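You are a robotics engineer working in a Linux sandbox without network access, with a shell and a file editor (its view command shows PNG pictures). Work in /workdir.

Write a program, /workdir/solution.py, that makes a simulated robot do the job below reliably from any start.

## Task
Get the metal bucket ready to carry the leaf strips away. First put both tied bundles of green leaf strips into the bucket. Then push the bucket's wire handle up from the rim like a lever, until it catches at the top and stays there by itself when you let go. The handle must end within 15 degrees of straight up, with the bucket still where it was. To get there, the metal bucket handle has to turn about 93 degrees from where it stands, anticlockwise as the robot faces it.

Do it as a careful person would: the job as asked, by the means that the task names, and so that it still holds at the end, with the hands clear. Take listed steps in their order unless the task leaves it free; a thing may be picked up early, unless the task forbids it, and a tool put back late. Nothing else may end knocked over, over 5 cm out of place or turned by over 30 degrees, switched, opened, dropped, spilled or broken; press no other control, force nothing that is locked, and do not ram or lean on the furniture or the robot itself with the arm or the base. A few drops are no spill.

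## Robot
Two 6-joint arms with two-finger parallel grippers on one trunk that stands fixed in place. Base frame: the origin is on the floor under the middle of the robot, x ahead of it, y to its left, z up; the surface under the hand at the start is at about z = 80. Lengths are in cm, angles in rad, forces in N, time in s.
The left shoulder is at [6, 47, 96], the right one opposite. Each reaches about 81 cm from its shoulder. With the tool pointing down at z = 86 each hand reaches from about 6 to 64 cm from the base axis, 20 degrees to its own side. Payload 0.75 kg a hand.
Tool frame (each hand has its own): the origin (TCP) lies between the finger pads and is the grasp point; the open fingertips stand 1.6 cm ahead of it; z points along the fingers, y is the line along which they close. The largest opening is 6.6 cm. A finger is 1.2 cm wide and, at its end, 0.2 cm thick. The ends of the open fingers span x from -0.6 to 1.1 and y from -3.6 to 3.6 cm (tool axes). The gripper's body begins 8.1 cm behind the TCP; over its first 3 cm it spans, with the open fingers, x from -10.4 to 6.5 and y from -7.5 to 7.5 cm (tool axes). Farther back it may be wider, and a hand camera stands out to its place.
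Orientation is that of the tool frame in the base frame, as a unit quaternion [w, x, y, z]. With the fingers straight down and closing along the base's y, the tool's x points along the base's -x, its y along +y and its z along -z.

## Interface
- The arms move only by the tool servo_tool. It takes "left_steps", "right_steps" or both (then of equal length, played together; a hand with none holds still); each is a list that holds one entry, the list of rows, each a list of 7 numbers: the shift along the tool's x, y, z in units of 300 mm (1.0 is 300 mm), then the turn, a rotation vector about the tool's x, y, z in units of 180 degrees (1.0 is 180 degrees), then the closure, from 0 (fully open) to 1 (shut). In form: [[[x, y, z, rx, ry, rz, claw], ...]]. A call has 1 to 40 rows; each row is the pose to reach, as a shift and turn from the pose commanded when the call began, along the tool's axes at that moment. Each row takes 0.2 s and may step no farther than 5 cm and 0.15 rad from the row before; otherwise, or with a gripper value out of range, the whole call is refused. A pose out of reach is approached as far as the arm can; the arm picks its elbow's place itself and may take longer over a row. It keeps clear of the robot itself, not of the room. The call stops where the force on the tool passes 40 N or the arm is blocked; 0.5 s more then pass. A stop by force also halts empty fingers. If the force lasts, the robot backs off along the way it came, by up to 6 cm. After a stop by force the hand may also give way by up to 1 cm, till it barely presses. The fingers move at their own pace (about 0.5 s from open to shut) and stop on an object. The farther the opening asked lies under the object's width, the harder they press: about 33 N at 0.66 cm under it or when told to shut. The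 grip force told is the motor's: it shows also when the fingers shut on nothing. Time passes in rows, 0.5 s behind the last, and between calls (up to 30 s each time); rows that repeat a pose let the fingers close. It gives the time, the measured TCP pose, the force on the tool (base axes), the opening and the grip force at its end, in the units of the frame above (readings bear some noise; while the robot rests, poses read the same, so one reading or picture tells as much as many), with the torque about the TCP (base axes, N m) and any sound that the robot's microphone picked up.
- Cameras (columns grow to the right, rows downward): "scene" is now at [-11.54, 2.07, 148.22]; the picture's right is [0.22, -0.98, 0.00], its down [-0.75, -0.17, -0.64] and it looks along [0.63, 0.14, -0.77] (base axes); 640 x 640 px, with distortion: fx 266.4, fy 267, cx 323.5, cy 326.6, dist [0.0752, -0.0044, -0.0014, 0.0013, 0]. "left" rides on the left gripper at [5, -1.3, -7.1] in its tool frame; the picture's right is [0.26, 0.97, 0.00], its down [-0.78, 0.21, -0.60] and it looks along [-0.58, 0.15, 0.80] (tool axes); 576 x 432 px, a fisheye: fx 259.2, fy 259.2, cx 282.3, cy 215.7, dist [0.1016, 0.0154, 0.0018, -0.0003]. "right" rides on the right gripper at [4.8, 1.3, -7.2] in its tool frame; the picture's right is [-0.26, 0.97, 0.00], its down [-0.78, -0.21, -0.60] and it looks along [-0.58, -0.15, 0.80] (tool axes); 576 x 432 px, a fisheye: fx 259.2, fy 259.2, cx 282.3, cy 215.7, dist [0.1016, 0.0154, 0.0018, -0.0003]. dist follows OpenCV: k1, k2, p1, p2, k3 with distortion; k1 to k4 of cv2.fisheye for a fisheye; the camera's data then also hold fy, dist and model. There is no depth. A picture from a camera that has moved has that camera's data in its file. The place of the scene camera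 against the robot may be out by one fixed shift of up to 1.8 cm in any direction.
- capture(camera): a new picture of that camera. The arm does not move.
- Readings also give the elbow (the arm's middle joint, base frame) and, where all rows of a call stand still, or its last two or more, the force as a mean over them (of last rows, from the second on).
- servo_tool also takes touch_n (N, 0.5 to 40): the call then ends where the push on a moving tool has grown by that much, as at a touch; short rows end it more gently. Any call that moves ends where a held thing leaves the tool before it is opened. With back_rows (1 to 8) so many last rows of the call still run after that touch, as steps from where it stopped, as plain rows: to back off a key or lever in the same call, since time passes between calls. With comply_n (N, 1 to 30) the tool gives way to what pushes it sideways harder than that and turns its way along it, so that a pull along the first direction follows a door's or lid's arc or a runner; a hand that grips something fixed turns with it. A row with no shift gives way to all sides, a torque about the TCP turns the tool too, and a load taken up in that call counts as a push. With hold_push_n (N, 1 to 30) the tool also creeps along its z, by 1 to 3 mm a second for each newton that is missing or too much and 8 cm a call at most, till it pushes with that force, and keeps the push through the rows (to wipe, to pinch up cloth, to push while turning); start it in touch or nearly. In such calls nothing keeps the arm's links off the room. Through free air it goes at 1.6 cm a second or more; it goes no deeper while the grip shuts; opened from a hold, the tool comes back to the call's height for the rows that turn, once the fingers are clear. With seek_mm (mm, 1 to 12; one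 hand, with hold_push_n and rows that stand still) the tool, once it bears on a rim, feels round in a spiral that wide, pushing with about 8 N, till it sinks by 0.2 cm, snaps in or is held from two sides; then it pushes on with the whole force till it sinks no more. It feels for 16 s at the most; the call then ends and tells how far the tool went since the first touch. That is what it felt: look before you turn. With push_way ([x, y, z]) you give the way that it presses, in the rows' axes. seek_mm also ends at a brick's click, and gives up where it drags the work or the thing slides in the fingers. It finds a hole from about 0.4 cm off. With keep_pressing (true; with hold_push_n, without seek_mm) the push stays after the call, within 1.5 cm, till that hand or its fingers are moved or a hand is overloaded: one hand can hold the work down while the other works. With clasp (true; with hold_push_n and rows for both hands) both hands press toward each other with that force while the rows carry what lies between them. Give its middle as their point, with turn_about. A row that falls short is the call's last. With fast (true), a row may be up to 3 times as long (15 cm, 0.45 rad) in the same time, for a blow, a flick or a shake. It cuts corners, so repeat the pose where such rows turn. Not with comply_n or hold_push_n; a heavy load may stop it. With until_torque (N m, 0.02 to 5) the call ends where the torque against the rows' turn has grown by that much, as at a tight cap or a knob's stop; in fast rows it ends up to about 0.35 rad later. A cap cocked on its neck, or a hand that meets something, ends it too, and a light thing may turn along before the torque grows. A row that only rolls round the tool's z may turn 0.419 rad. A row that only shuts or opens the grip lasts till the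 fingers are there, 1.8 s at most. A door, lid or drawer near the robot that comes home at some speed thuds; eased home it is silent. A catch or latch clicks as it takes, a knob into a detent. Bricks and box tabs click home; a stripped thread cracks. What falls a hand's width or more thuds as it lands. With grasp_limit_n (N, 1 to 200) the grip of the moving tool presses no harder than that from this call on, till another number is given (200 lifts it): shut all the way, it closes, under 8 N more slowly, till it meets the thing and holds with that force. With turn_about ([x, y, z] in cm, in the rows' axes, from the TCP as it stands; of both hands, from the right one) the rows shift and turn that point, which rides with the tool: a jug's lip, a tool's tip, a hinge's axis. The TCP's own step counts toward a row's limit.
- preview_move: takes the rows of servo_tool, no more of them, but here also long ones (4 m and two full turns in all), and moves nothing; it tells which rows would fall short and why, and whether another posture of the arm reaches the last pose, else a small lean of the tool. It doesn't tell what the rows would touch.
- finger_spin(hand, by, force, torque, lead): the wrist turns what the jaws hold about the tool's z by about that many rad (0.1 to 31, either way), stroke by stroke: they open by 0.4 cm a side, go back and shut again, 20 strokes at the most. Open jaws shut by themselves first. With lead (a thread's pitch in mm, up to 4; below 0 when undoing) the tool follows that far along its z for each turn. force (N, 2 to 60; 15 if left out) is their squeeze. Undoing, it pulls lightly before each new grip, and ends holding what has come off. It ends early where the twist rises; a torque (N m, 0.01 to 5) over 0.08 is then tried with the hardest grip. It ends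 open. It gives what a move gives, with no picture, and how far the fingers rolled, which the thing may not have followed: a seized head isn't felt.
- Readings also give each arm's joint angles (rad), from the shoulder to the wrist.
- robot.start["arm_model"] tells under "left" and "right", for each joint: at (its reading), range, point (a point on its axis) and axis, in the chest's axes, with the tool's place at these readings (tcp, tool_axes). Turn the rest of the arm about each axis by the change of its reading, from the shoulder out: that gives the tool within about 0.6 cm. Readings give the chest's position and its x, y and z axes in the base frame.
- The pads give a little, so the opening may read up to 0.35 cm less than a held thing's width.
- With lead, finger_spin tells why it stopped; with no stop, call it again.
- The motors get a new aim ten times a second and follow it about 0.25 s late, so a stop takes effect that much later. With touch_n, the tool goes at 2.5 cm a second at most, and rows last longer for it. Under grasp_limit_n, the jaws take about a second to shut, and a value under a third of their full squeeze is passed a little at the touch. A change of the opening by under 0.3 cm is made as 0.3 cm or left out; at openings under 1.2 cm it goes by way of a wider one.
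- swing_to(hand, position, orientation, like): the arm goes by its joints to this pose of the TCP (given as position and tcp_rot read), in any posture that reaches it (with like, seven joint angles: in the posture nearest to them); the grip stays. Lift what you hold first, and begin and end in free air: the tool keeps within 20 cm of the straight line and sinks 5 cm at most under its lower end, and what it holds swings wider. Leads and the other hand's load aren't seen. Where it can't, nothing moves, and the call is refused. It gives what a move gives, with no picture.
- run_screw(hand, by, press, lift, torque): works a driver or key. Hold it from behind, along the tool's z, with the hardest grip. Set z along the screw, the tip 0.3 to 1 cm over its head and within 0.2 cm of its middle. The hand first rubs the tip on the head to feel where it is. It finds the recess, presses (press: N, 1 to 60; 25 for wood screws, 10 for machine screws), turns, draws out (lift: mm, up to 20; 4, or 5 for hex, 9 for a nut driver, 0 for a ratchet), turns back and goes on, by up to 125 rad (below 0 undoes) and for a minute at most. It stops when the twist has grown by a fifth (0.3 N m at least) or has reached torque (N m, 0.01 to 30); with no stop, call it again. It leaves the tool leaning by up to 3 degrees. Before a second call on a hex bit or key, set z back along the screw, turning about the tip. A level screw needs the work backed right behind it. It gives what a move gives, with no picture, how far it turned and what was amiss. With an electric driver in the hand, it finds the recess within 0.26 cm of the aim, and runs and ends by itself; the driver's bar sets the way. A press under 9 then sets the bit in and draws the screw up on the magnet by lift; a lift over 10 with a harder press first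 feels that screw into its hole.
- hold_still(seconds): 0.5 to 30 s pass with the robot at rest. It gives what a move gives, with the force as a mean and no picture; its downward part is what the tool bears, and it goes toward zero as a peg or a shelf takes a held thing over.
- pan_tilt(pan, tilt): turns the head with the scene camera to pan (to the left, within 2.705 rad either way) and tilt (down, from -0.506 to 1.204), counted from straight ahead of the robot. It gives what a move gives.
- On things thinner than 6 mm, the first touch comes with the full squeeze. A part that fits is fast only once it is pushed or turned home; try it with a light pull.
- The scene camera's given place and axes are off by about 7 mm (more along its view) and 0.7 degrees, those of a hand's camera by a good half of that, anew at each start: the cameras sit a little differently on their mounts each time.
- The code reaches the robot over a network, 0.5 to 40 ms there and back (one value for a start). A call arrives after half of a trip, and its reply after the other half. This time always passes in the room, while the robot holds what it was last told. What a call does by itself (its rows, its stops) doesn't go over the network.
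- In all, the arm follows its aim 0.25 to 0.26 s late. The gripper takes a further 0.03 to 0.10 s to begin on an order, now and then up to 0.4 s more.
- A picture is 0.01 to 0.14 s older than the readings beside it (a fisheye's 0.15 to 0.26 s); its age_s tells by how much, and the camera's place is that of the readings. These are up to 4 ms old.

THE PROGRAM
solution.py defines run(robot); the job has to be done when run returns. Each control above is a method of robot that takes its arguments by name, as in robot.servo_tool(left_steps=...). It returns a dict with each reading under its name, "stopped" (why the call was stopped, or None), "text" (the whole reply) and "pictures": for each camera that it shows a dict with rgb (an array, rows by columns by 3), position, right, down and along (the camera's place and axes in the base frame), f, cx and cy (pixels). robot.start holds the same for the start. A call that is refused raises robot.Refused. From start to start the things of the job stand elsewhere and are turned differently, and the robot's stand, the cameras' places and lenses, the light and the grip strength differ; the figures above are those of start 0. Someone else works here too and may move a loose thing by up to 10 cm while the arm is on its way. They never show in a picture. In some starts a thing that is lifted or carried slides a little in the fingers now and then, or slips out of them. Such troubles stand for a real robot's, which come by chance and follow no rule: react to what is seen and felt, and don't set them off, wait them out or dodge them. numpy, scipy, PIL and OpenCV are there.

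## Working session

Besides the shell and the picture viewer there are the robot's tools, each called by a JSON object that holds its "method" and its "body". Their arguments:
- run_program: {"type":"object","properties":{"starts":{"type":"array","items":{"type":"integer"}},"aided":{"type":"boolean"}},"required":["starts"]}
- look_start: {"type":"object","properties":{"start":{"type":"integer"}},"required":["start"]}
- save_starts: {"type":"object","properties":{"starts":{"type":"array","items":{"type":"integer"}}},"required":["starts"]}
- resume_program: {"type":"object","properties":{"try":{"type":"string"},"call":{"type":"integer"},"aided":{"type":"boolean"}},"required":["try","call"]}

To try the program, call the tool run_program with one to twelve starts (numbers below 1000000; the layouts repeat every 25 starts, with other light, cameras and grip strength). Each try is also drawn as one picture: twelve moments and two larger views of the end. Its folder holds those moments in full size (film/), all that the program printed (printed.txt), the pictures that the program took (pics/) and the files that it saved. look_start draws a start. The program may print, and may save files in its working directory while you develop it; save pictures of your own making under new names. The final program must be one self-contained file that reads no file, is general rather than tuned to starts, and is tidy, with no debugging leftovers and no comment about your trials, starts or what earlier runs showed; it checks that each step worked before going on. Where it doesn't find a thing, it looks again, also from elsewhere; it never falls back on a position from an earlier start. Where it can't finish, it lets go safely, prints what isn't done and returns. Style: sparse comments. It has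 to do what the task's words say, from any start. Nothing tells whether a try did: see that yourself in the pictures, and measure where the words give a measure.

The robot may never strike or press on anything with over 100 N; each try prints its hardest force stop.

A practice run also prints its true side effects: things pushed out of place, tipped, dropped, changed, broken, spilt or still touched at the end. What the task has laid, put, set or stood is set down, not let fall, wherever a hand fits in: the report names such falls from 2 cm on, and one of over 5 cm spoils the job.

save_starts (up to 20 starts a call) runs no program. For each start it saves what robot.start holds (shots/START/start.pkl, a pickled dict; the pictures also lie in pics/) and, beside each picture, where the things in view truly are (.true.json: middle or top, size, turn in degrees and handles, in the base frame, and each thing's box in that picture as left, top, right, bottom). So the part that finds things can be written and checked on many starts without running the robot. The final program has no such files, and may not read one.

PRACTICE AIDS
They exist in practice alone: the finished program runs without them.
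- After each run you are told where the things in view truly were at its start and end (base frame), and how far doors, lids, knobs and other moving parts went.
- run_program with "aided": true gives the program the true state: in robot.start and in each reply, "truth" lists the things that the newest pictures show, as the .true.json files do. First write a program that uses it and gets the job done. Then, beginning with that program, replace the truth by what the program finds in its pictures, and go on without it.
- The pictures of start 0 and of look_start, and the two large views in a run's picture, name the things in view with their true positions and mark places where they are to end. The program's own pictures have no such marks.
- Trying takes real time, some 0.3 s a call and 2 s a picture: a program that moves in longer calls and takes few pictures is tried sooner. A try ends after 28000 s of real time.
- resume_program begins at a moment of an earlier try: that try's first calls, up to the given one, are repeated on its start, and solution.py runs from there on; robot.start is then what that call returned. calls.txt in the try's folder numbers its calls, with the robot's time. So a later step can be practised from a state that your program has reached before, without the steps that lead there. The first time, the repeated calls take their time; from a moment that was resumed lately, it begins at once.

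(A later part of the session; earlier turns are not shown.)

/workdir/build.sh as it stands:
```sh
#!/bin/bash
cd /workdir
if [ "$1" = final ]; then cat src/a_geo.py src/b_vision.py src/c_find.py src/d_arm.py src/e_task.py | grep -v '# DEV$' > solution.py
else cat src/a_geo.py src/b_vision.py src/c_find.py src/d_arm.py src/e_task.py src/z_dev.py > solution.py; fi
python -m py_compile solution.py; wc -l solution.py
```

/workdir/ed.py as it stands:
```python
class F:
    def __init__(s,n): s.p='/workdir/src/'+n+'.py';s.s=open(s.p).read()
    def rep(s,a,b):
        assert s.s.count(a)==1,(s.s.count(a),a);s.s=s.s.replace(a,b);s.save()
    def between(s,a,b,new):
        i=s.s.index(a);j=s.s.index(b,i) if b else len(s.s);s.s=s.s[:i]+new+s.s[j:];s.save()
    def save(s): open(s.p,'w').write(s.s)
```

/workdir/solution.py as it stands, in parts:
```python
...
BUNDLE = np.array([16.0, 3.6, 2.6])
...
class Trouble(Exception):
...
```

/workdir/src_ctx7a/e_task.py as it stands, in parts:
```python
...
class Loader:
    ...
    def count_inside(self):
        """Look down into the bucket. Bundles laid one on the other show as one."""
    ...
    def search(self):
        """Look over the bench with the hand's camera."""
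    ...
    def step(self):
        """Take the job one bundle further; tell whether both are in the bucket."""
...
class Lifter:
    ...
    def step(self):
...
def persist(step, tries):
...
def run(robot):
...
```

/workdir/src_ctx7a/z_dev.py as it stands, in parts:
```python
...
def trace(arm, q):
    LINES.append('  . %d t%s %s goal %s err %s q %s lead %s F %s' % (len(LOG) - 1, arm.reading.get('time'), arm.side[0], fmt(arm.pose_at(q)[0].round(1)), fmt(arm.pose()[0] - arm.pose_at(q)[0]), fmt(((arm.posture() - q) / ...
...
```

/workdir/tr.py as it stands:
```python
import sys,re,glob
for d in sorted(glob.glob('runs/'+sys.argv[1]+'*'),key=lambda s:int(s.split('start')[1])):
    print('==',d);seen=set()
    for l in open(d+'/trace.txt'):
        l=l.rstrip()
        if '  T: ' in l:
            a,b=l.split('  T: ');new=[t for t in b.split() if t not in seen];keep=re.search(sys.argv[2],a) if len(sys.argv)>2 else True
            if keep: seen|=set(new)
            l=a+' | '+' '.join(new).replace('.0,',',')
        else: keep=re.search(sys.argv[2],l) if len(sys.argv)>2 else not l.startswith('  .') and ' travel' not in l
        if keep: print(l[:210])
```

{"method": "run_program", "body": {"starts": [300,301,305,306,308,307,310], "aided": true}}

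```text
start 300: the program ran to its end; ended at 75 s after 42 calls; force stops 0; side effects: none; picture: runs/033_start300/film.png
truly, at the start (base frame, cm): fresh strip bundle middle [31.1, 37.6, 81.3], turned -129.0 degrees; metal bucket middle [36.0, -2.0, 93.0], turned 0.0 degrees; fresh strip bundle middle [35.6, 23.3, 81.3], turned 173.0 degrees; metal bucket handle middle [36.0, -11.3, 103.5], turned to 93.0 degrees (shut 93.0, open -93.0); leaf trimming middle [54.0, -48.5, 80.2], turned 25.0 degrees; part of a fresh leaf strip middle [52.2, -32.3, 80.4], turned to -3.8 degrees (shut 0.0, open 45.0); cabbage seedling middle [58.8, 37.8, 86.5], turned 0.0 degrees; part of a fresh leaf strip middle [52.1, -30.9, 80.2], turned to -3.8 degrees (shut 0.0, open 45.0)
truly, at the end (base frame, cm): fresh strip bundle middle [31.1, 37.6, 81.3], turned -129.0 degrees; metal bucket middle [36.2, -1.6, 93.0], turned 1.0 degrees; fresh strip bundle middle [35.6, 23.3, 81.3], turned 173.0 degrees; metal bucket handle middle [36.2, -1.3, 113.3], turned to -1.8 degrees (shut 93.0, open -93.0); leaf trimming middle [54.0, -48.5, 80.2], turned 25.0 degrees; part of a fresh leaf strip middle [52.2, -32.3, 80.4], turned to -3.8 degrees (shut 0.0, open 45.0); cabbage seedling middle [58.8, 37.8, 86.5], turned 0.0 degrees
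truly, parts that move: metal bucket handle turns from 93 (shut) to -93 (open) degrees: 93 at the start, -1.8 to 93 on the way, -1.8 at the end; part of a fresh leaf strip turns from 0 (shut) to 45 (open) degrees: -3.8 at the start, -3.8 to -3.8 on the way, -3.8 at the end; part of a fresh leaf strip turns from 0 (shut) to 45 (open) degrees: -3.8 at the start, -3.8 to -3.8 on the way, -3.8 at the end; part of a fresh leaf strip turns from 0 (shut) to 45 (open) degrees: -0 at the start, -0 to -0 on the way, -0 at the end; part of a fresh leaf strip turns from 0 (shut) to 45 (open) degrees: -0 at the start, -0 to -0 on the way, -0 at the end; part of a fresh leaf strip turns from 0 (shut) to 45 (open) degrees: 3.2 at the start, 3.2 to 3.2 on the way, 3.2 at the end; part of a fresh leaf strip turns from 0 (shut) to 45 (open) degrees: 3.7 at the start, 3.7 to 3.7 on the way, 3.7 at the end; part of a fresh leaf strip turns from 0 (shut) to 45 (open) degrees: 3.8 at the start, 3.8 to 3.8 on the way, 3.8 at the end
True

start 301: the program ran to its end; ended at 73 s after 42 calls; force stops 0; side effects: none; picture: runs/033_start301/film.png
truly, at the start (base frame, cm): fresh strip bundle middle [37.0, 41.7, 81.3], turned 161.0 degrees; metal bucket middle [36.0, -2.0, 93.0], turned 0.0 degrees; fresh strip bundle middle [44.1, 16.6, 81.3], turned -170.0 degrees; metal bucket handle middle [36.0, -11.3, 103.5], turned to 93.0 degrees (shut 93.0, open -93.0); leaf trimming middle [54.0, -48.5, 80.2], turned 25.0 degrees; part of a fresh leaf strip middle [52.2, -32.3, 80.4], turned to -3.8 degrees (shut 0.0, open 45.0); cabbage seedling middle [58.8, 37.8, 86.5], turned 0.0 degrees
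truly, at the end (base frame, cm): fresh strip bundle middle [37.0, 41.7, 81.3], turned 161.0 degrees; metal bucket middle [36.5, -1.6, 93.0], turned 2.0 degrees; fresh strip bundle middle [44.1, 16.6, 81.3], turned -170.0 degrees; metal bucket handle middle [36.4, -1.0, 113.3], turned to -3.4 degrees (shut 93.0, open -93.0); leaf trimming middle [54.0, -48.5, 80.2], turned 25.0 degrees; part of a fresh leaf strip middle [52.2, -32.3, 80.4], turned to -3.8 degrees (shut 0.0, open 45.0); cabbage seedling middle [58.8, 37.8, 86.5], turned 0.0 degrees
truly, parts that move: metal bucket handle turns from 93 (shut) to -93 (open) degrees: 93 at the start, -3.4 to 93 on the way, -3.4 at the end; part of a fresh leaf strip turns from 0 (shut) to 45 (open) degrees: -3.8 at the start, -3.8 to -3.8 on the way, -3.8 at the end; part of a fresh leaf strip turns from 0 (shut) to 45 (open) degrees: -0 at the start, -0 to -0 on the way, -0 at the end; part of a fresh leaf strip turns from 0 (shut) to 45 (open) degrees: -0 at the start, -0 to -0 on the way, -0 at the end; part of a fresh leaf strip turns from 0 (shut) to 45 (open) degrees: 3.2 at the start, 3.2 to 3.2 on the way, 3.2 at the end; part of a fresh leaf strip turns from 0 (shut) to 45 (open) degrees: 3.7 at the start, 3.7 to 3.7 on the way, 3.7 at the end; part of a fresh leaf strip turns from 0 (shut) to 45 (open) degrees: 0 at the start, 0 to 0 on the way, 0 at the end; part of a fresh leaf strip turns from 0 (shut) to 45 (open) degrees: 3.8 at the start, 3.8 to 3.8 on the way, 3.8 at the end
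True

start 305: the program ran to its end; ended at 78 s after 42 calls; force stops 0; side effects: none; picture: runs/033_start305/film.png
truly, at the start (base frame, cm): fresh strip bundle middle [46.8, 41.4, 81.3], turned -129.0 degrees; metal bucket middle [46.0, 3.0, 93.0], turned 0.0 degrees; fresh strip bundle middle [47.3, 26.8, 81.3], turned -173.0 degrees; metal bucket handle middle [46.0, -6.3, 103.5], turned to 93.0 degrees (shut 93.0, open -93.0)
truly, at the end (base frame, cm): fresh strip bundle middle [46.8, 41.4, 81.3], turned -129.0 degrees; metal bucket middle [46.4, 2.9, 93.0], turned 0.0 degrees; fresh strip bundle middle [47.3, 26.8, 81.3], turned -173.0 degrees; metal bucket handle middle [46.4, 1.8, 113.2], turned to 6.7 degrees (shut 93.0, open -93.0)
truly, parts that move: metal bucket handle turns from 93 (shut) to -93 (open) degrees: 93 at the start, -93 to 93 on the way, 6.7 at the end; part of a fresh leaf strip turns from 0 (shut) to 45 (open) degrees: -0 at the start, -0 to -0 on the way, -0 at the end; part of a fresh leaf strip turns from 0 (shut) to 45 (open) degrees: 0 at the start, 0 to 0 on the way, 0 at the end; part of a fresh leaf strip turns from 0 (shut) to 45 (open) degrees: -0 at the start, -0 to -0 on the way, -0 at the end; part of a fresh leaf strip turns from 0 (shut) to 45 (open) degrees: 0 at the start, 0 to 0 on the way, 0 at the end; part of a fresh leaf strip turns from 0 (shut) to 45 (open) degrees: 3.2 at the start, 3.2 to 3.2 on the way, 3.2 at the end; part of a fresh leaf strip turns from 0 (shut) to 45 (open) degrees: 0 at the start, 0 to 0 on the way, 0 at the end; part of a fresh leaf strip turns from 0 (shut) to 45 (open) degrees: -3.2 at the start, -3.2 to -3.2 on the way, -3.2 at the end
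True

start 306: the program ran to its end; ended at 78 s after 44 calls; force stops 0; side effects: none; picture: runs/033_start306/film.png
truly, at the start (base frame, cm): fresh strip bundle middle [38.8, 36.6, 81.3], turned 25.0 degrees; metal bucket middle [41.0, -2.0, 93.0], turned 0.0 degrees; fresh strip bundle middle [42.6, 21.9, 81.3], turned -67.0 degrees; metal bucket handle middle [41.0, -11.3, 103.5], turned to 93.0 degrees (shut 93.0, open -93.0)
truly, at the end (base frame, cm): fresh strip bundle middle [38.8, 36.6, 81.3], turned 25.0 degrees; metal bucket middle [41.0, -1.5, 93.0], turned -1.0 degrees; fresh strip bundle middle [42.6, 21.9, 81.3], turned -67.0 degrees; metal bucket handle middle [40.9, -1.7, 113.3], turned to 1.4 degrees (shut 93.0, open -93.0)
truly, parts that move: metal bucket handle turns from 93 (shut) to -93 (open) degrees: 93 at the start, 1.4 to 93 on the way, 1.4 at the end; part of a fresh leaf strip turns from 0 (shut) to 45 (open) degrees: -0 at the start, -0 to -0 on the way, -0 at the end; part of a fresh leaf strip turns from 0 (shut) to 45 (open) degrees: 0 at the start, 0 to 0 on the way, 0 at the end; part of a fresh leaf strip turns from 0 (shut) to 45 (open) degrees: 0 at the start, 0 to 0 on the way, 0 at the end; part of a fresh leaf strip turns from 0 (shut) to 45 (open) degrees: 0 at the start, 0 to 0 on the way, 0 at the end; part of a fresh leaf strip turns from 0 (shut) to 45 (open) degrees: -3.2 at the start, -3.2 to -3.2 on the way, -3.2 at the end; part of a fresh leaf strip turns from 0 (shut) to 45 (open) degrees: -3.8 at the start, -3.8 to -3.8 on the way, -3.8 at the end; part of a fresh leaf strip turns from 0 (shut) to 45 (open) degrees: -3.8 at the start, -3.8 to -3.8 on the way, -3.8 at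 the end
True

start 308: the program ran to its end; ended at 74 s after 40 calls; force stops 0; side effects: none; picture: runs/033_start308/film.png
truly, at the start (base frame, cm): fresh strip bundle middle [40.1, 32.7, 81.3], turned 105.0 degrees; metal bucket middle [41.0, -2.0, 93.0], turned 0.0 degrees; fresh strip bundle middle [45.0, 21.0, 81.3], turned 0.0 degrees; metal bucket handle middle [41.0, -11.3, 103.5], turned to 93.0 degrees (shut 93.0, open -93.0)
truly, at the end (base frame, cm): fresh strip bundle middle [40.1, 32.7, 81.3], turned 105.0 degrees; metal bucket middle [41.1, -2.5, 93.0], turned 2.0 degrees; fresh strip bundle middle [45.0, 21.0, 81.3], turned 0.0 degrees; metal bucket handle middle [41.1, -1.9, 113.3], turned to -3.8 degrees (shut 93.0, open -93.0)
truly, parts that move: metal bucket handle turns from 93 (shut) to -93 (open) degrees: 93 at the start, -93 to 93 on the way, -3.8 at the end; part of a fresh leaf strip turns from 0 (shut) to 45 (open) degrees: 0 at the start, 0 to 0 on the way, 0 at the end; part of a fresh leaf strip turns from 0 (shut) to 45 (open) degrees: 0 at the start, 0 to 0 on the way, 0 at the end; part of a fresh leaf strip turns from 0 (shut) to 45 (open) degrees: 0 at the start, 0 to 0 on the way, 0 at the end; part of a fresh leaf strip turns from 0 (shut) to 45 (open) degrees: -3.2 at the start, -3.2 to -3.2 on the way, -3.2 at the end; part of a fresh leaf strip turns from 0 (shut) to 45 (open) degrees: -3.8 at the start, -3.8 to -3.8 on the way, -3.8 at the end; part of a fresh leaf strip turns from 0 (shut) to 45 (open) degrees: -3.8 at the start, -3.8 to -3.8 on the way, -3.8 at the end; part of a fresh leaf strip turns from 0 (shut) to 45 (open) degrees: -0 at the start, -0 to -0 on the way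, -0 at the end
True

start 307: the program ran to its end; ended at 248 s after 130 calls; force stops 0; side effects: none; picture: runs/033_start307/film.png
truly, at the start (base frame, cm): fresh strip bundle middle [34.8, 45.1, 81.3], turned 80.0 degrees; metal bucket middle [36.0, 3.0, 93.0], turned 0.0 degrees; fresh strip bundle middle [38.3, 25.7, 81.3], turned 128.0 degrees; metal bucket handle middle [36.0, -6.3, 103.5], turned to 93.0 degrees (shut 93.0, open -93.0); leaf trimming middle [54.0, -43.5, 80.2], turned 25.0 degrees; cabbage seedling middle [58.8, 42.8, 86.5], turned 0.0 degrees
truly, at the end (base frame, cm): fresh strip bundle middle [36.9, -3.5, 88.2], turned 113.0 degrees; metal bucket middle [36.1, 3.1, 93.0], turned 0.0 degrees; fresh strip bundle middle [43.1, 0.1, 88.4], turned -41.0 degrees; metal bucket handle middle [36.1, 3.5, 113.3], turned to -2.2 degrees (shut 93.0, open -93.0); leaf trimming middle [54.0, -43.5, 80.2], turned 25.0 degrees; cabbage seedling middle [58.8, 42.8, 86.5], turned 0.0 degrees
truly, parts that move: metal bucket handle turns from 93 (shut) to -93 (open) degrees: 93 at the start, -2.2 to 93 on the way, -2.2 at the end; part of a fresh leaf strip turns from 0 (shut) to 45 (open) degrees: 3.8 at the start, 3.8 to 3.8 on the way, 3.8 at the end; part of a fresh leaf strip turns from 0 (shut) to 45 (open) degrees: 3.7 at the start, 3.7 to 3.7 on the way, 3.7 at the end; part of a fresh leaf strip turns from 0 (shut) to 45 (open) degrees: 3.2 at the start, 3.2 to 3.2 on the way, 3.2 at the end; part of a fresh leaf strip turns from 0 (shut) to 45 (open) degrees: -0 at the start, -0 to -0 on the way, -0 at the end; part of a fresh leaf strip turns from 0 (shut) to 45 (open) degrees: -0 at the start, -0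 to -0 on the way, -0 at the end; part of a fresh leaf strip turns from 0 (shut) to 45 (open) degrees: 0 at the start, 0 to 0 on the way, 0 at the end; part of a fresh leaf strip turns from 0 (shut) to 45 (open) degrees: 0 at the start, 0 to 0 on the way, 0 at the end
Setback: a bundle slipped out of the fingers
Done: both bundles are in the bucket and its handle stands upright.

start 310: the program ran to its end; ended at 71 s after 40 calls; force stops 0; side effects: none; picture: runs/033_start310/film.png
truly, at the start (base frame, cm): fresh strip bundle middle [41.1, 36.7, 81.3], turned 93.0 degrees; metal bucket middle [41.0, -2.0, 93.0], turned 0.0 degrees; fresh strip bundle middle [40.6, 18.5, 81.3], turned 2.0 degrees; metal bucket handle middle [41.0, -11.3, 103.5], turned to 93.0 degrees (shut 93.0, open -93.0)
truly, at the end (base frame, cm): fresh strip bundle middle [37.2, 45.6, 81.3], turned -79.0 degrees; metal bucket middle [41.0, -2.0, 93.0], turned 0.0 degrees; fresh strip bundle middle [40.6, 18.5, 81.3], turned 2.0 degrees; metal bucket handle middle [41.0, -11.3, 103.5], turned to 93.0 degrees (shut 93.0, open -93.0)
truly, parts that move: metal bucket handle turns from 93 (shut) to -93 (open) degrees: 93 at the start, 93 to 93 on the way, 93 at the end; part of a fresh leaf strip turns from 0 (shut) to 45 (open) degrees: 3.8 at the start, 3.8 to 3.8 on the way, 3.8 at the end; left bench drawer slides from 0 (shut) to 320 (open) mm: 0 at the start, 0 to 0 on the way, 0 at the end; part of a fresh leaf strip turns from 0 (shut) to 45 (open) degrees: 3.8 at the start, 3.8 to 3.8 on the way, 3.8 at the end; part of a fresh leaf strip turns from 0 (shut) to 45 (open) degrees: 3.7 at the start, 3.7 to 3.7 on the way, 3.7 at the end;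 part of a fresh leaf strip turns from 0 (shut) to 45 (open) degrees: 3.2 at the start, 3.2 to 3.2 on the way, 3.2 at the end; part of a fresh leaf strip turns from 0 (shut) to 45 (open) degrees: 0 at the start, 0 to 0 on the way, 0 at the end; part of a fresh leaf strip turns from 0 (shut) to 45 (open) degrees: 0 at the start, 0 to 0 on the way, 0 at the end
Setback: test
Setback: test
Setback: test
Setback: test
Setback: test
Setback: test
Setback: test
Setback: test
Setback: test
Setback: test
Setback: test
Setback: test
Setback: test
Setback: test
Setback: test
Setback: test
Setback: test
Setback: test
Not done: the bundles are not both in the bucket, and the handle has not been raised.
```

```bash
cd /workdir; python tr.py 033 ' top| handle|CASE' | sed 's/b\[[^]]*\]//g' | cut -c1-110; python - <<'E'
import glob,re
# true handle angle when the finger is at the top, and at the end
for d in sorted(glob.glob('/workdir/runs/0[23]*')):
    if int(d.split('/')[-1][:3]) not in (26,27,28,29,30,31,32): continue
    try: T=open(d+'/trace.txt').read()
    except: continue
    m=re.findall(r' top .*H(-?[\d.]+)',T);h=re.findall(r'handle \[[\d.]+,(-?[\d.]+)',T)
    if m: print(d.split('/')[-1].replace('start',''),m[0],h[-1],end=' | ')
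E
```

```text
== runs/033_start300
0 CASE miss
2 handle [0.08,65.0,16.0,0.13,0.01]
17 top |  K[36,-2,93,0,0,80.0]  H93.0
21 handle [0.08,65.0,16.0,0.13,0.01]
38 top | K[36.2,-1.6,93,1,0,80.0] H-1.8
42 handle [0.18,-3.0,2.0,0.01,0.01]
== runs/033_start301
0 CASE 30
2 handle [0.08,65.0,17.0,0.18,0.0]
18 top |  K[36.3,-1.8,93,1,0,80.0]  H26.8
22 handle [0.08,65.0,17.0,0.19,0.01]
38 top | K[36.5,-1.6,93,2,0,80.0] H-3.4
42 handle [0.19,-3.0,2.0,0.02,0.0]
== runs/033_start305
0 CASE -25
2 handle [0.04,-1.0,16.0,0.18,0.0]
19 top |  K[46.2,3.4,93,1,0,80.0]  H-93.0
23 handle [0.04,0.0,14.0,0.01,0.2]
38 top | K[46.4,2.9,93,0,0,80.0] H6.6
42 handle [0.21,7.0,-1.0,0.01,0.0]
== runs/033_start306
0 CASE 14
2 handle [0.08,65.0,17.0,0.19,0.0]
19 top |  K[41,-1.9,93,0,0,80.0]  H14.9
23 handle [0.08,65.0,17.0,0.18,0.01]
40 top | K[41,-1.5,93,-1,0,80.0] H1.5
44 handle [0.24,1.5,-1.0,0.01,0.01]
== runs/033_start307
0 CASE search
112 handle [0.08,65.0,19.0,0.2,0.01]
126 top |  K[36.1,3.1,93,0,0,80.0]  H-2.2
130 handle [0.2,0.0,-2.0,0.02,0.0]
130 PRINT Done: both bundles are in the bucket and its handle stands upright.
== runs/033_start308
0 CASE -13
2 handle [0.07,65.0,20.0,0.18,0.0]
17 top |  K[41.2,-1.8,93,1,0,80.0]  H-17.9
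21 handle [0.07,65.0,20.0,0.02,0.22]
36 top | K[41.1,-2.5,93,2,0,80.0] H-3.8
40 handle [0.15,-4.0,3.0,0.01,0.01]
== runs/033_start310
0 CASE giveup
40 PRINT Not done: the bundles are not both in the bucket, and the handle has not been raised.
026_202 -2.1 -2.5 | 026_204 1.9 1.5 | 026_211 -0.2 -1.5 | 026_212 -0.2 0.0 | 026_228 -6.9 -7.0 | 026_229 0.5 0.5 | 026_242 -0.3 0.0 | 026_247 3.9 4.5 | 026_248 4.3 5.0 | 027_204 1.1 1.0 | 027_211 -0.1 -1.0 | 027_212 -0.6 -0.5 | 027_214 1.2 2.0 | 027_217 -1.3 0.0 | 027_248 3.9 4.5 | 028_204 1.9 2.0 | 028_212 -0.0 0.0 | 028_214 1.6 2.0 | 028_222 4.9 4.5 | 028_223 4.6 6.0 | 028_239 0.4 0.5 | 029_139 1.8 1.5 | 029_204 1.8 2.0 | 029_214 1.5 2.0 | 029_39 1.7 2.5 | 029_64 1.9 2.0 | 029_89 1.6 0.5 | 030_139 2.2 2.0 | 030_204 1.5 1.5 | 030_211 -0.4 -1.5 | 030_217 -0.6 1.0 | 031_204 2.0 2.0 | 031_212 -0.5 -0.5 | 031_214 1.5 2.0 | 031_222 5.2 5.0 | 031_223 4.3 5.5 | 031_89 1.3 0.0 | 032_300 -0.3 -0.5 | 032_301 -1.9 -1.5 | 032_302 -2.3 -3.0 | 032_303 -7.0 -6.5 | 032_305 -3.2 -0.5 | 032_306 2.6 2.5 | 032_307 -1.3 1.0 | 032_308 2.3 2.0 | 032_309 1.9 1.5 | 032_310 -2.1 -2.0 | 032_311 -1.9 0.5 | 032_313 3.1 3.5 | 
```

```bash
cd /workdir && sed -i "s/case = {.*}\[xs\[0\]\]/case = {31.1: 13, 38.8: 10, 40.1: -10}[xs[0]]/" src/f_inject.py && ./build.sh && cat src/f_inject.py >> solution.py
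```

```text
1306 solution.py
```

{"method": "run_program", "body": {"starts": [300,306,308], "aided": true}}

```text
start 300: the program ran to its end; ended at 62 s after 34 calls; force stops 0; side effects: none; picture: runs/034_start300/film.png
truly, at the start (base frame, cm): fresh strip bundle middle [31.1, 37.6, 81.3], turned -129.0 degrees; metal bucket middle [36.0, -2.0, 93.0], turned 0.0 degrees; fresh strip bundle middle [35.6, 23.3, 81.3], turned 173.0 degrees; metal bucket handle middle [36.0, -11.3, 103.5], turned to 93.0 degrees (shut 93.0, open -93.0); leaf trimming middle [54.0, -48.5, 80.2], turned 25.0 degrees; part of a fresh leaf strip middle [52.2, -32.3, 80.4], turned to -3.8 degrees (shut 0.0, open 45.0); cabbage seedling middle [58.8, 37.8, 86.5], turned 0.0 degrees; part of a fresh leaf strip middle [52.1, -30.9, 80.2], turned to -3.8 degrees (shut 0.0, open 45.0)
truly, at the end (base frame, cm): fresh strip bundle middle [31.1, 37.6, 81.3], turned -129.0 degrees; metal bucket middle [36.3, -1.8, 93.0], turned 1.0 degrees; fresh strip bundle middle [35.6, 23.3, 81.3], turned 173.0 degrees; metal bucket handle middle [36.3, -1.3, 113.3], turned to -3.1 degrees (shut 93.0, open -93.0); leaf trimming middle [54.0, -48.5, 80.2], turned 25.0 degrees; part of a fresh leaf strip middle [52.2, -32.3, 80.4], turned to -3.8 degrees (shut 0.0, open 45.0); cabbage seedling middle [58.8, 37.8, 86.5], turned 0.0 degrees
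truly, parts that move: metal bucket handle turns from 93 (shut) to -93 (open) degrees: 93 at the start, -3.1 to 93 on the way, -3.1 at the end; part of a fresh leaf strip turns from 0 (shut) to 45 (open) degrees: -3.8 at the start, -3.8 to -3.8 on the way, -3.8 at the end; part of a fresh leaf strip turns from 0 (shut) to 45 (open) degrees: -3.8 at the start, -3.8 to -3.8 on the way, -3.8 at the end; part of a fresh leaf strip turns from 0 (shut) to 45 (open) degrees: -0 at the start, -0 to -0 on the way, -0 at the end; part of a fresh leaf strip turns from 0 (shut) to 45 (open) degrees: -0 at the start, -0 to -0 on the way, -0 at the end; part of a fresh leaf strip turns from 0 (shut) to 45 (open) degrees: 3.2 at the start, 3.2 to 3.2 on the way, 3.2 at the end; part of a fresh leaf strip turns from 0 (shut) to 45 (open) degrees: 3.7 at the start, 3.7 to 3.7 on the way, 3.7 at the end; part of a fresh leaf strip turns from 0 (shut) to 45 (open) degrees: 3.8 at the start, 3.8 to 3.8 on the way, 3.8 at the end
True

start 306: the program ran to its end; ended at 65 s after 36 calls; force stops 0; side effects: none; picture: runs/034_start306/film.png
truly, at the start (base frame, cm): fresh strip bundle middle [38.8, 36.6, 81.3], turned 25.0 degrees; metal bucket middle [41.0, -2.0, 93.0], turned 0.0 degrees; fresh strip bundle middle [42.6, 21.9, 81.3], turned -67.0 degrees; metal bucket handle middle [41.0, -11.3, 103.5], turned to 93.0 degrees (shut 93.0, open -93.0)
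truly, at the end (base frame, cm): fresh strip bundle middle [38.8, 36.6, 81.3], turned 25.0 degrees; metal bucket middle [41.0, -1.9, 93.0], turned 0.0 degrees; fresh strip bundle middle [42.6, 21.9, 81.3], turned -67.0 degrees; metal bucket handle middle [41.0, -1.9, 113.3], turned to 0.1 degrees (shut 93.0, open -93.0)
truly, parts that move: metal bucket handle turns from 93 (shut) to -93 (open) degrees: 93 at the start, 0.1 to 93 on the way, 0.1 at the end; part of a fresh leaf strip turns from 0 (shut) to 45 (open) degrees: -0 at the start, -0 to -0 on the way, -0 at the end; part of a fresh leaf strip turns from 0 (shut) to 45 (open) degrees: 0 at the start, 0 to 0 on the way, 0 at the end; part of a fresh leaf strip turns from 0 (shut) to 45 (open) degrees: 0 at the start, 0 to 0 on the way, 0 at the end; part of a fresh leaf strip turns from 0 (shut) to 45 (open) degrees: 0 at the start, 0 to 0 on the way, 0 at the end; part of a fresh leaf strip turns from 0 (shut) to 45 (open) degrees: -3.2 at the start, -3.2 to -3.2 on the way, -3.2 at the end; part of a fresh leaf strip turns from 0 (shut) to 45 (open) degrees: -3.8 at the start, -3.8 to -3.8 on the way, -3.8 at the end; part of a fresh leaf strip turns from 0 (shut) to 45 (open) degrees: -3.8 at the start, -3.8 to -3.8 on the way, -3.8 at the end
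True

start 308: the program ran to its end; ended at 37 s after 20 calls; force stops 0; side effects: none; picture: runs/034_start308/film.png
truly, at the start (base frame, cm): fresh strip bundle middle [40.1, 32.7, 81.3], turned 105.0 degrees; metal bucket middle [41.0, -2.0, 93.0], turned 0.0 degrees; fresh strip bundle middle [45.0, 21.0, 81.3], turned 0.0 degrees; metal bucket handle middle [41.0, -11.3, 103.5], turned to 93.0 degrees (shut 93.0, open -93.0)
truly, at the end (base frame, cm): fresh strip bundle middle [40.1, 32.7, 81.3], turned 105.0 degrees; metal bucket middle [41.2, -1.8, 93.0], turned 1.0 degrees; fresh strip bundle middle [45.0, 21.0, 81.3], turned 0.0 degrees; metal bucket handle middle [41.2, -0.1, 113.1], turned to -10.0 degrees (shut 93.0, open -93.0)
truly, parts that move: metal bucket handle turns from 93 (shut) to -93 (open) degrees: 93 at the start, -10 to 93 on the way, -10 at the end; part of a fresh leaf strip turns from 0 (shut) to 45 (open) degrees: 0 at the start, 0 to 0 on the way, 0 at the end; part of a fresh leaf strip turns from 0 (shut) to 45 (open) degrees: 0 at the start, 0 to 0 on the way, 0 at the end; part of a fresh leaf strip turns from 0 (shut) to 45 (open) degrees: 0 at the start, 0 to 0 on the way, 0 at the end; part of a fresh leaf strip turns from 0 (shut) to 45 (open) degrees: -3.2 at the start, -3.2 to -3.2 on the way, -3.2 at the end; part of a fresh leaf strip turns from 0 (shut) to 45 (open) degrees: -3.8 at the start, -3.8 to -3.8 on the way, -3.8 at the end; part of a fresh leaf strip turns from 0 (shut) to 45 (open) degrees: -3.8 at the start, -3.8 to -3.8 on the way, -3.8 at the end; part of a fresh leaf strip turns from 0 (shut) to 45 (open) degrees: -0 at the start, -0 to -0 on the way, -0 at the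 end
True
```

```bash
cd /workdir && python tr.py 034 ' top| handle|CASE|PRINT|align' | sed 's/b\[[^]]*\]//g' | cut -c1-130
```

```text
== runs/034_start300
0 CASE 13
2 handle [0.08,65.0,16.0,0.13,0.01]
4 right align [-1.01,-0.1,-0.64] [-2.19,3.6,1.37] 0.76 |  K[36,-2,93,0,0,80.0]  H93.0
17 top | K[36.3,-1.8,93,1,0,80.0] H10.6
21 handle [0.24,10.5,1.0,0.01,0.0]
23 right align [-0.12,0.22,-0.04] [0.14,0.13,0.09] 0.77 | 
30 top | H-3.1
34 handle [0.18,-4.5,3.0,0.01,0.0]
34 PRINT True
== runs/034_start306
0 CASE 10
2 handle [0.08,65.0,17.0,0.19,0.0]
4 right align [-0.27,-0.5,-0.57] [-2.19,1.98,0.21] 0.68 |  K[41,-2,93,0,0,80.0]  H93.0
19 top | K[41,-1.9,93,0,0,80.0] H10.7
23 handle [0.24,10.5,0.0,0.01,0.01]
25 right align [0.01,0.21,-0.13] [0.07,0.18,0.09] 0.61 | H10.6
32 top | H0.1
36 handle [0.22,0.0,0.0,0.01,0.01]
36 PRINT True
== runs/034_start308
0 CASE -10
2 handle [0.07,65.0,20.0,0.18,0.0]
4 right align [0.35,0.21,1.44] [3.17,-2.58,-0.45] 0.85 |  K[41,-2,93,0,0,80.0]  H93.0
16 top | K[41.2,-1.8,93,1,0,80.0] H-10.0
20 handle [0.14,-7.5,-1.0,0.01,0.0]
20 PRINT True
```

```bash
cd /workdir && python tr.py 033_start307 'inside' | cut -c1-60; PYTHONPATH=. python - <<'E'
from ed import F
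e=F('e_task')
e.rep('''        width = min(cv2.minAreaRect(spots.astype(np.float32))[1])
        return max(self.laid, 1 + (width > 2 * BUNDLE[1]))''','''        return 1 + (min(cv2.minAreaRect(spots.astype(np.float32))[1]) > 2 * BUNDLE[1])''')
e.rep('''Bundles laid one on the other show as one.''','''Two bundles close together show as one.''')
e.between('''            if self.laid >= 2 or not room.bundles:''','''            farthest_first =''','''            if self.laid >= 2 or not (room.bundles or self.search()):
                seen = self.count_inside()
                if seen == 2 or (seen == 1 and self.laid + self.slipped_in >= 2):
                    return True
                self.laid, self.slipped_in = seen, 0
                raise Trouble("a bundle is missing from the bucket")
''')
e.between('def persist(step, tries):','def run(robot):','''def persist(step, tries):
    setbacks = []
    for _ in range(tries):
        try:
            if step():
                return True
        except Trouble as trouble:
            print("Setback:", trouble)
            setbacks.append(str(trouble))
            if setbacks.count(str(trouble)) > 4:
                break
    return False


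''')
E
sed -n '/    def step(self):/,/    def let_go/p' src/e_task.py | head -40; ./build.sh final; python -m pyflakes solution.py; awk 'length>110' solution.py | wc -l; ./build.sh
```

```text
== runs/033_start307
5 inside 0.0 0.0 0.97 | b[34.8,45.1,81.3,80,0,80.0] K[36,3,9
23 inside 0.0 0.0 0.97 | b[44.8,35.4,81.3,82,180,80.0]
73 inside 29.5 [4.7,7.6] 0.97 | b[43,-0.1,88.4,-42,110,80.4]
110 inside 55.0 [13.83,7.33] 0.97 | b[37,-3.7,88.2,113,63,80
    def step(self):
        """Take the job one bundle further; tell whether both are in the bucket."""
        arm, room = self.arm, self.room
        self.leave_bucket()
        if not arm.holds():
            arm.park()
            room.survey()
            note("bundles", *[b / [1, 1, DEG] for b in room.bundles])  # DEV
            if self.sighted is None or norm(room.centre - self.sighted) > 1.5:
                self.sight_bucket()
            if self.laid >= 2 or not (room.bundles or self.search()):
                seen = self.count_inside()
                if seen == 2 or (seen == 1 and self.laid + self.slipped_in >= 2):
                    return True
                self.laid, self.slipped_in = seen, 0
                raise Trouble("a bundle is missing from the bucket")
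            farthest_first = sorted(room.bundles, key=lambda b: -norm(b[:2] - room.centre[:2]))
            self.misses += 1
            self.pick(farthest_first[(self.misses - 1) % len(farthest_first)])
            self.misses = 0
        self.deliver()
        return False

    def let_go(self):
    def step(self):
        angle = self.room.handle = self.angle()
        if abs(angle) < 9 * DEG:
            return True
        retries = min(self.pushes, 3)
        self.pushes += 1
        push_handle(self.arms["right" if angle > 0 else "left"], 0.25 * retries, (2 - 2 * retries) * DEG)
        return False


def persist(step, tries):
    setbacks = []
    for _ in range(tries):
        try:
            if step():
                return True
1241 solution.py
7
1307 solution.py
python3.13: No module named pyflakes
```

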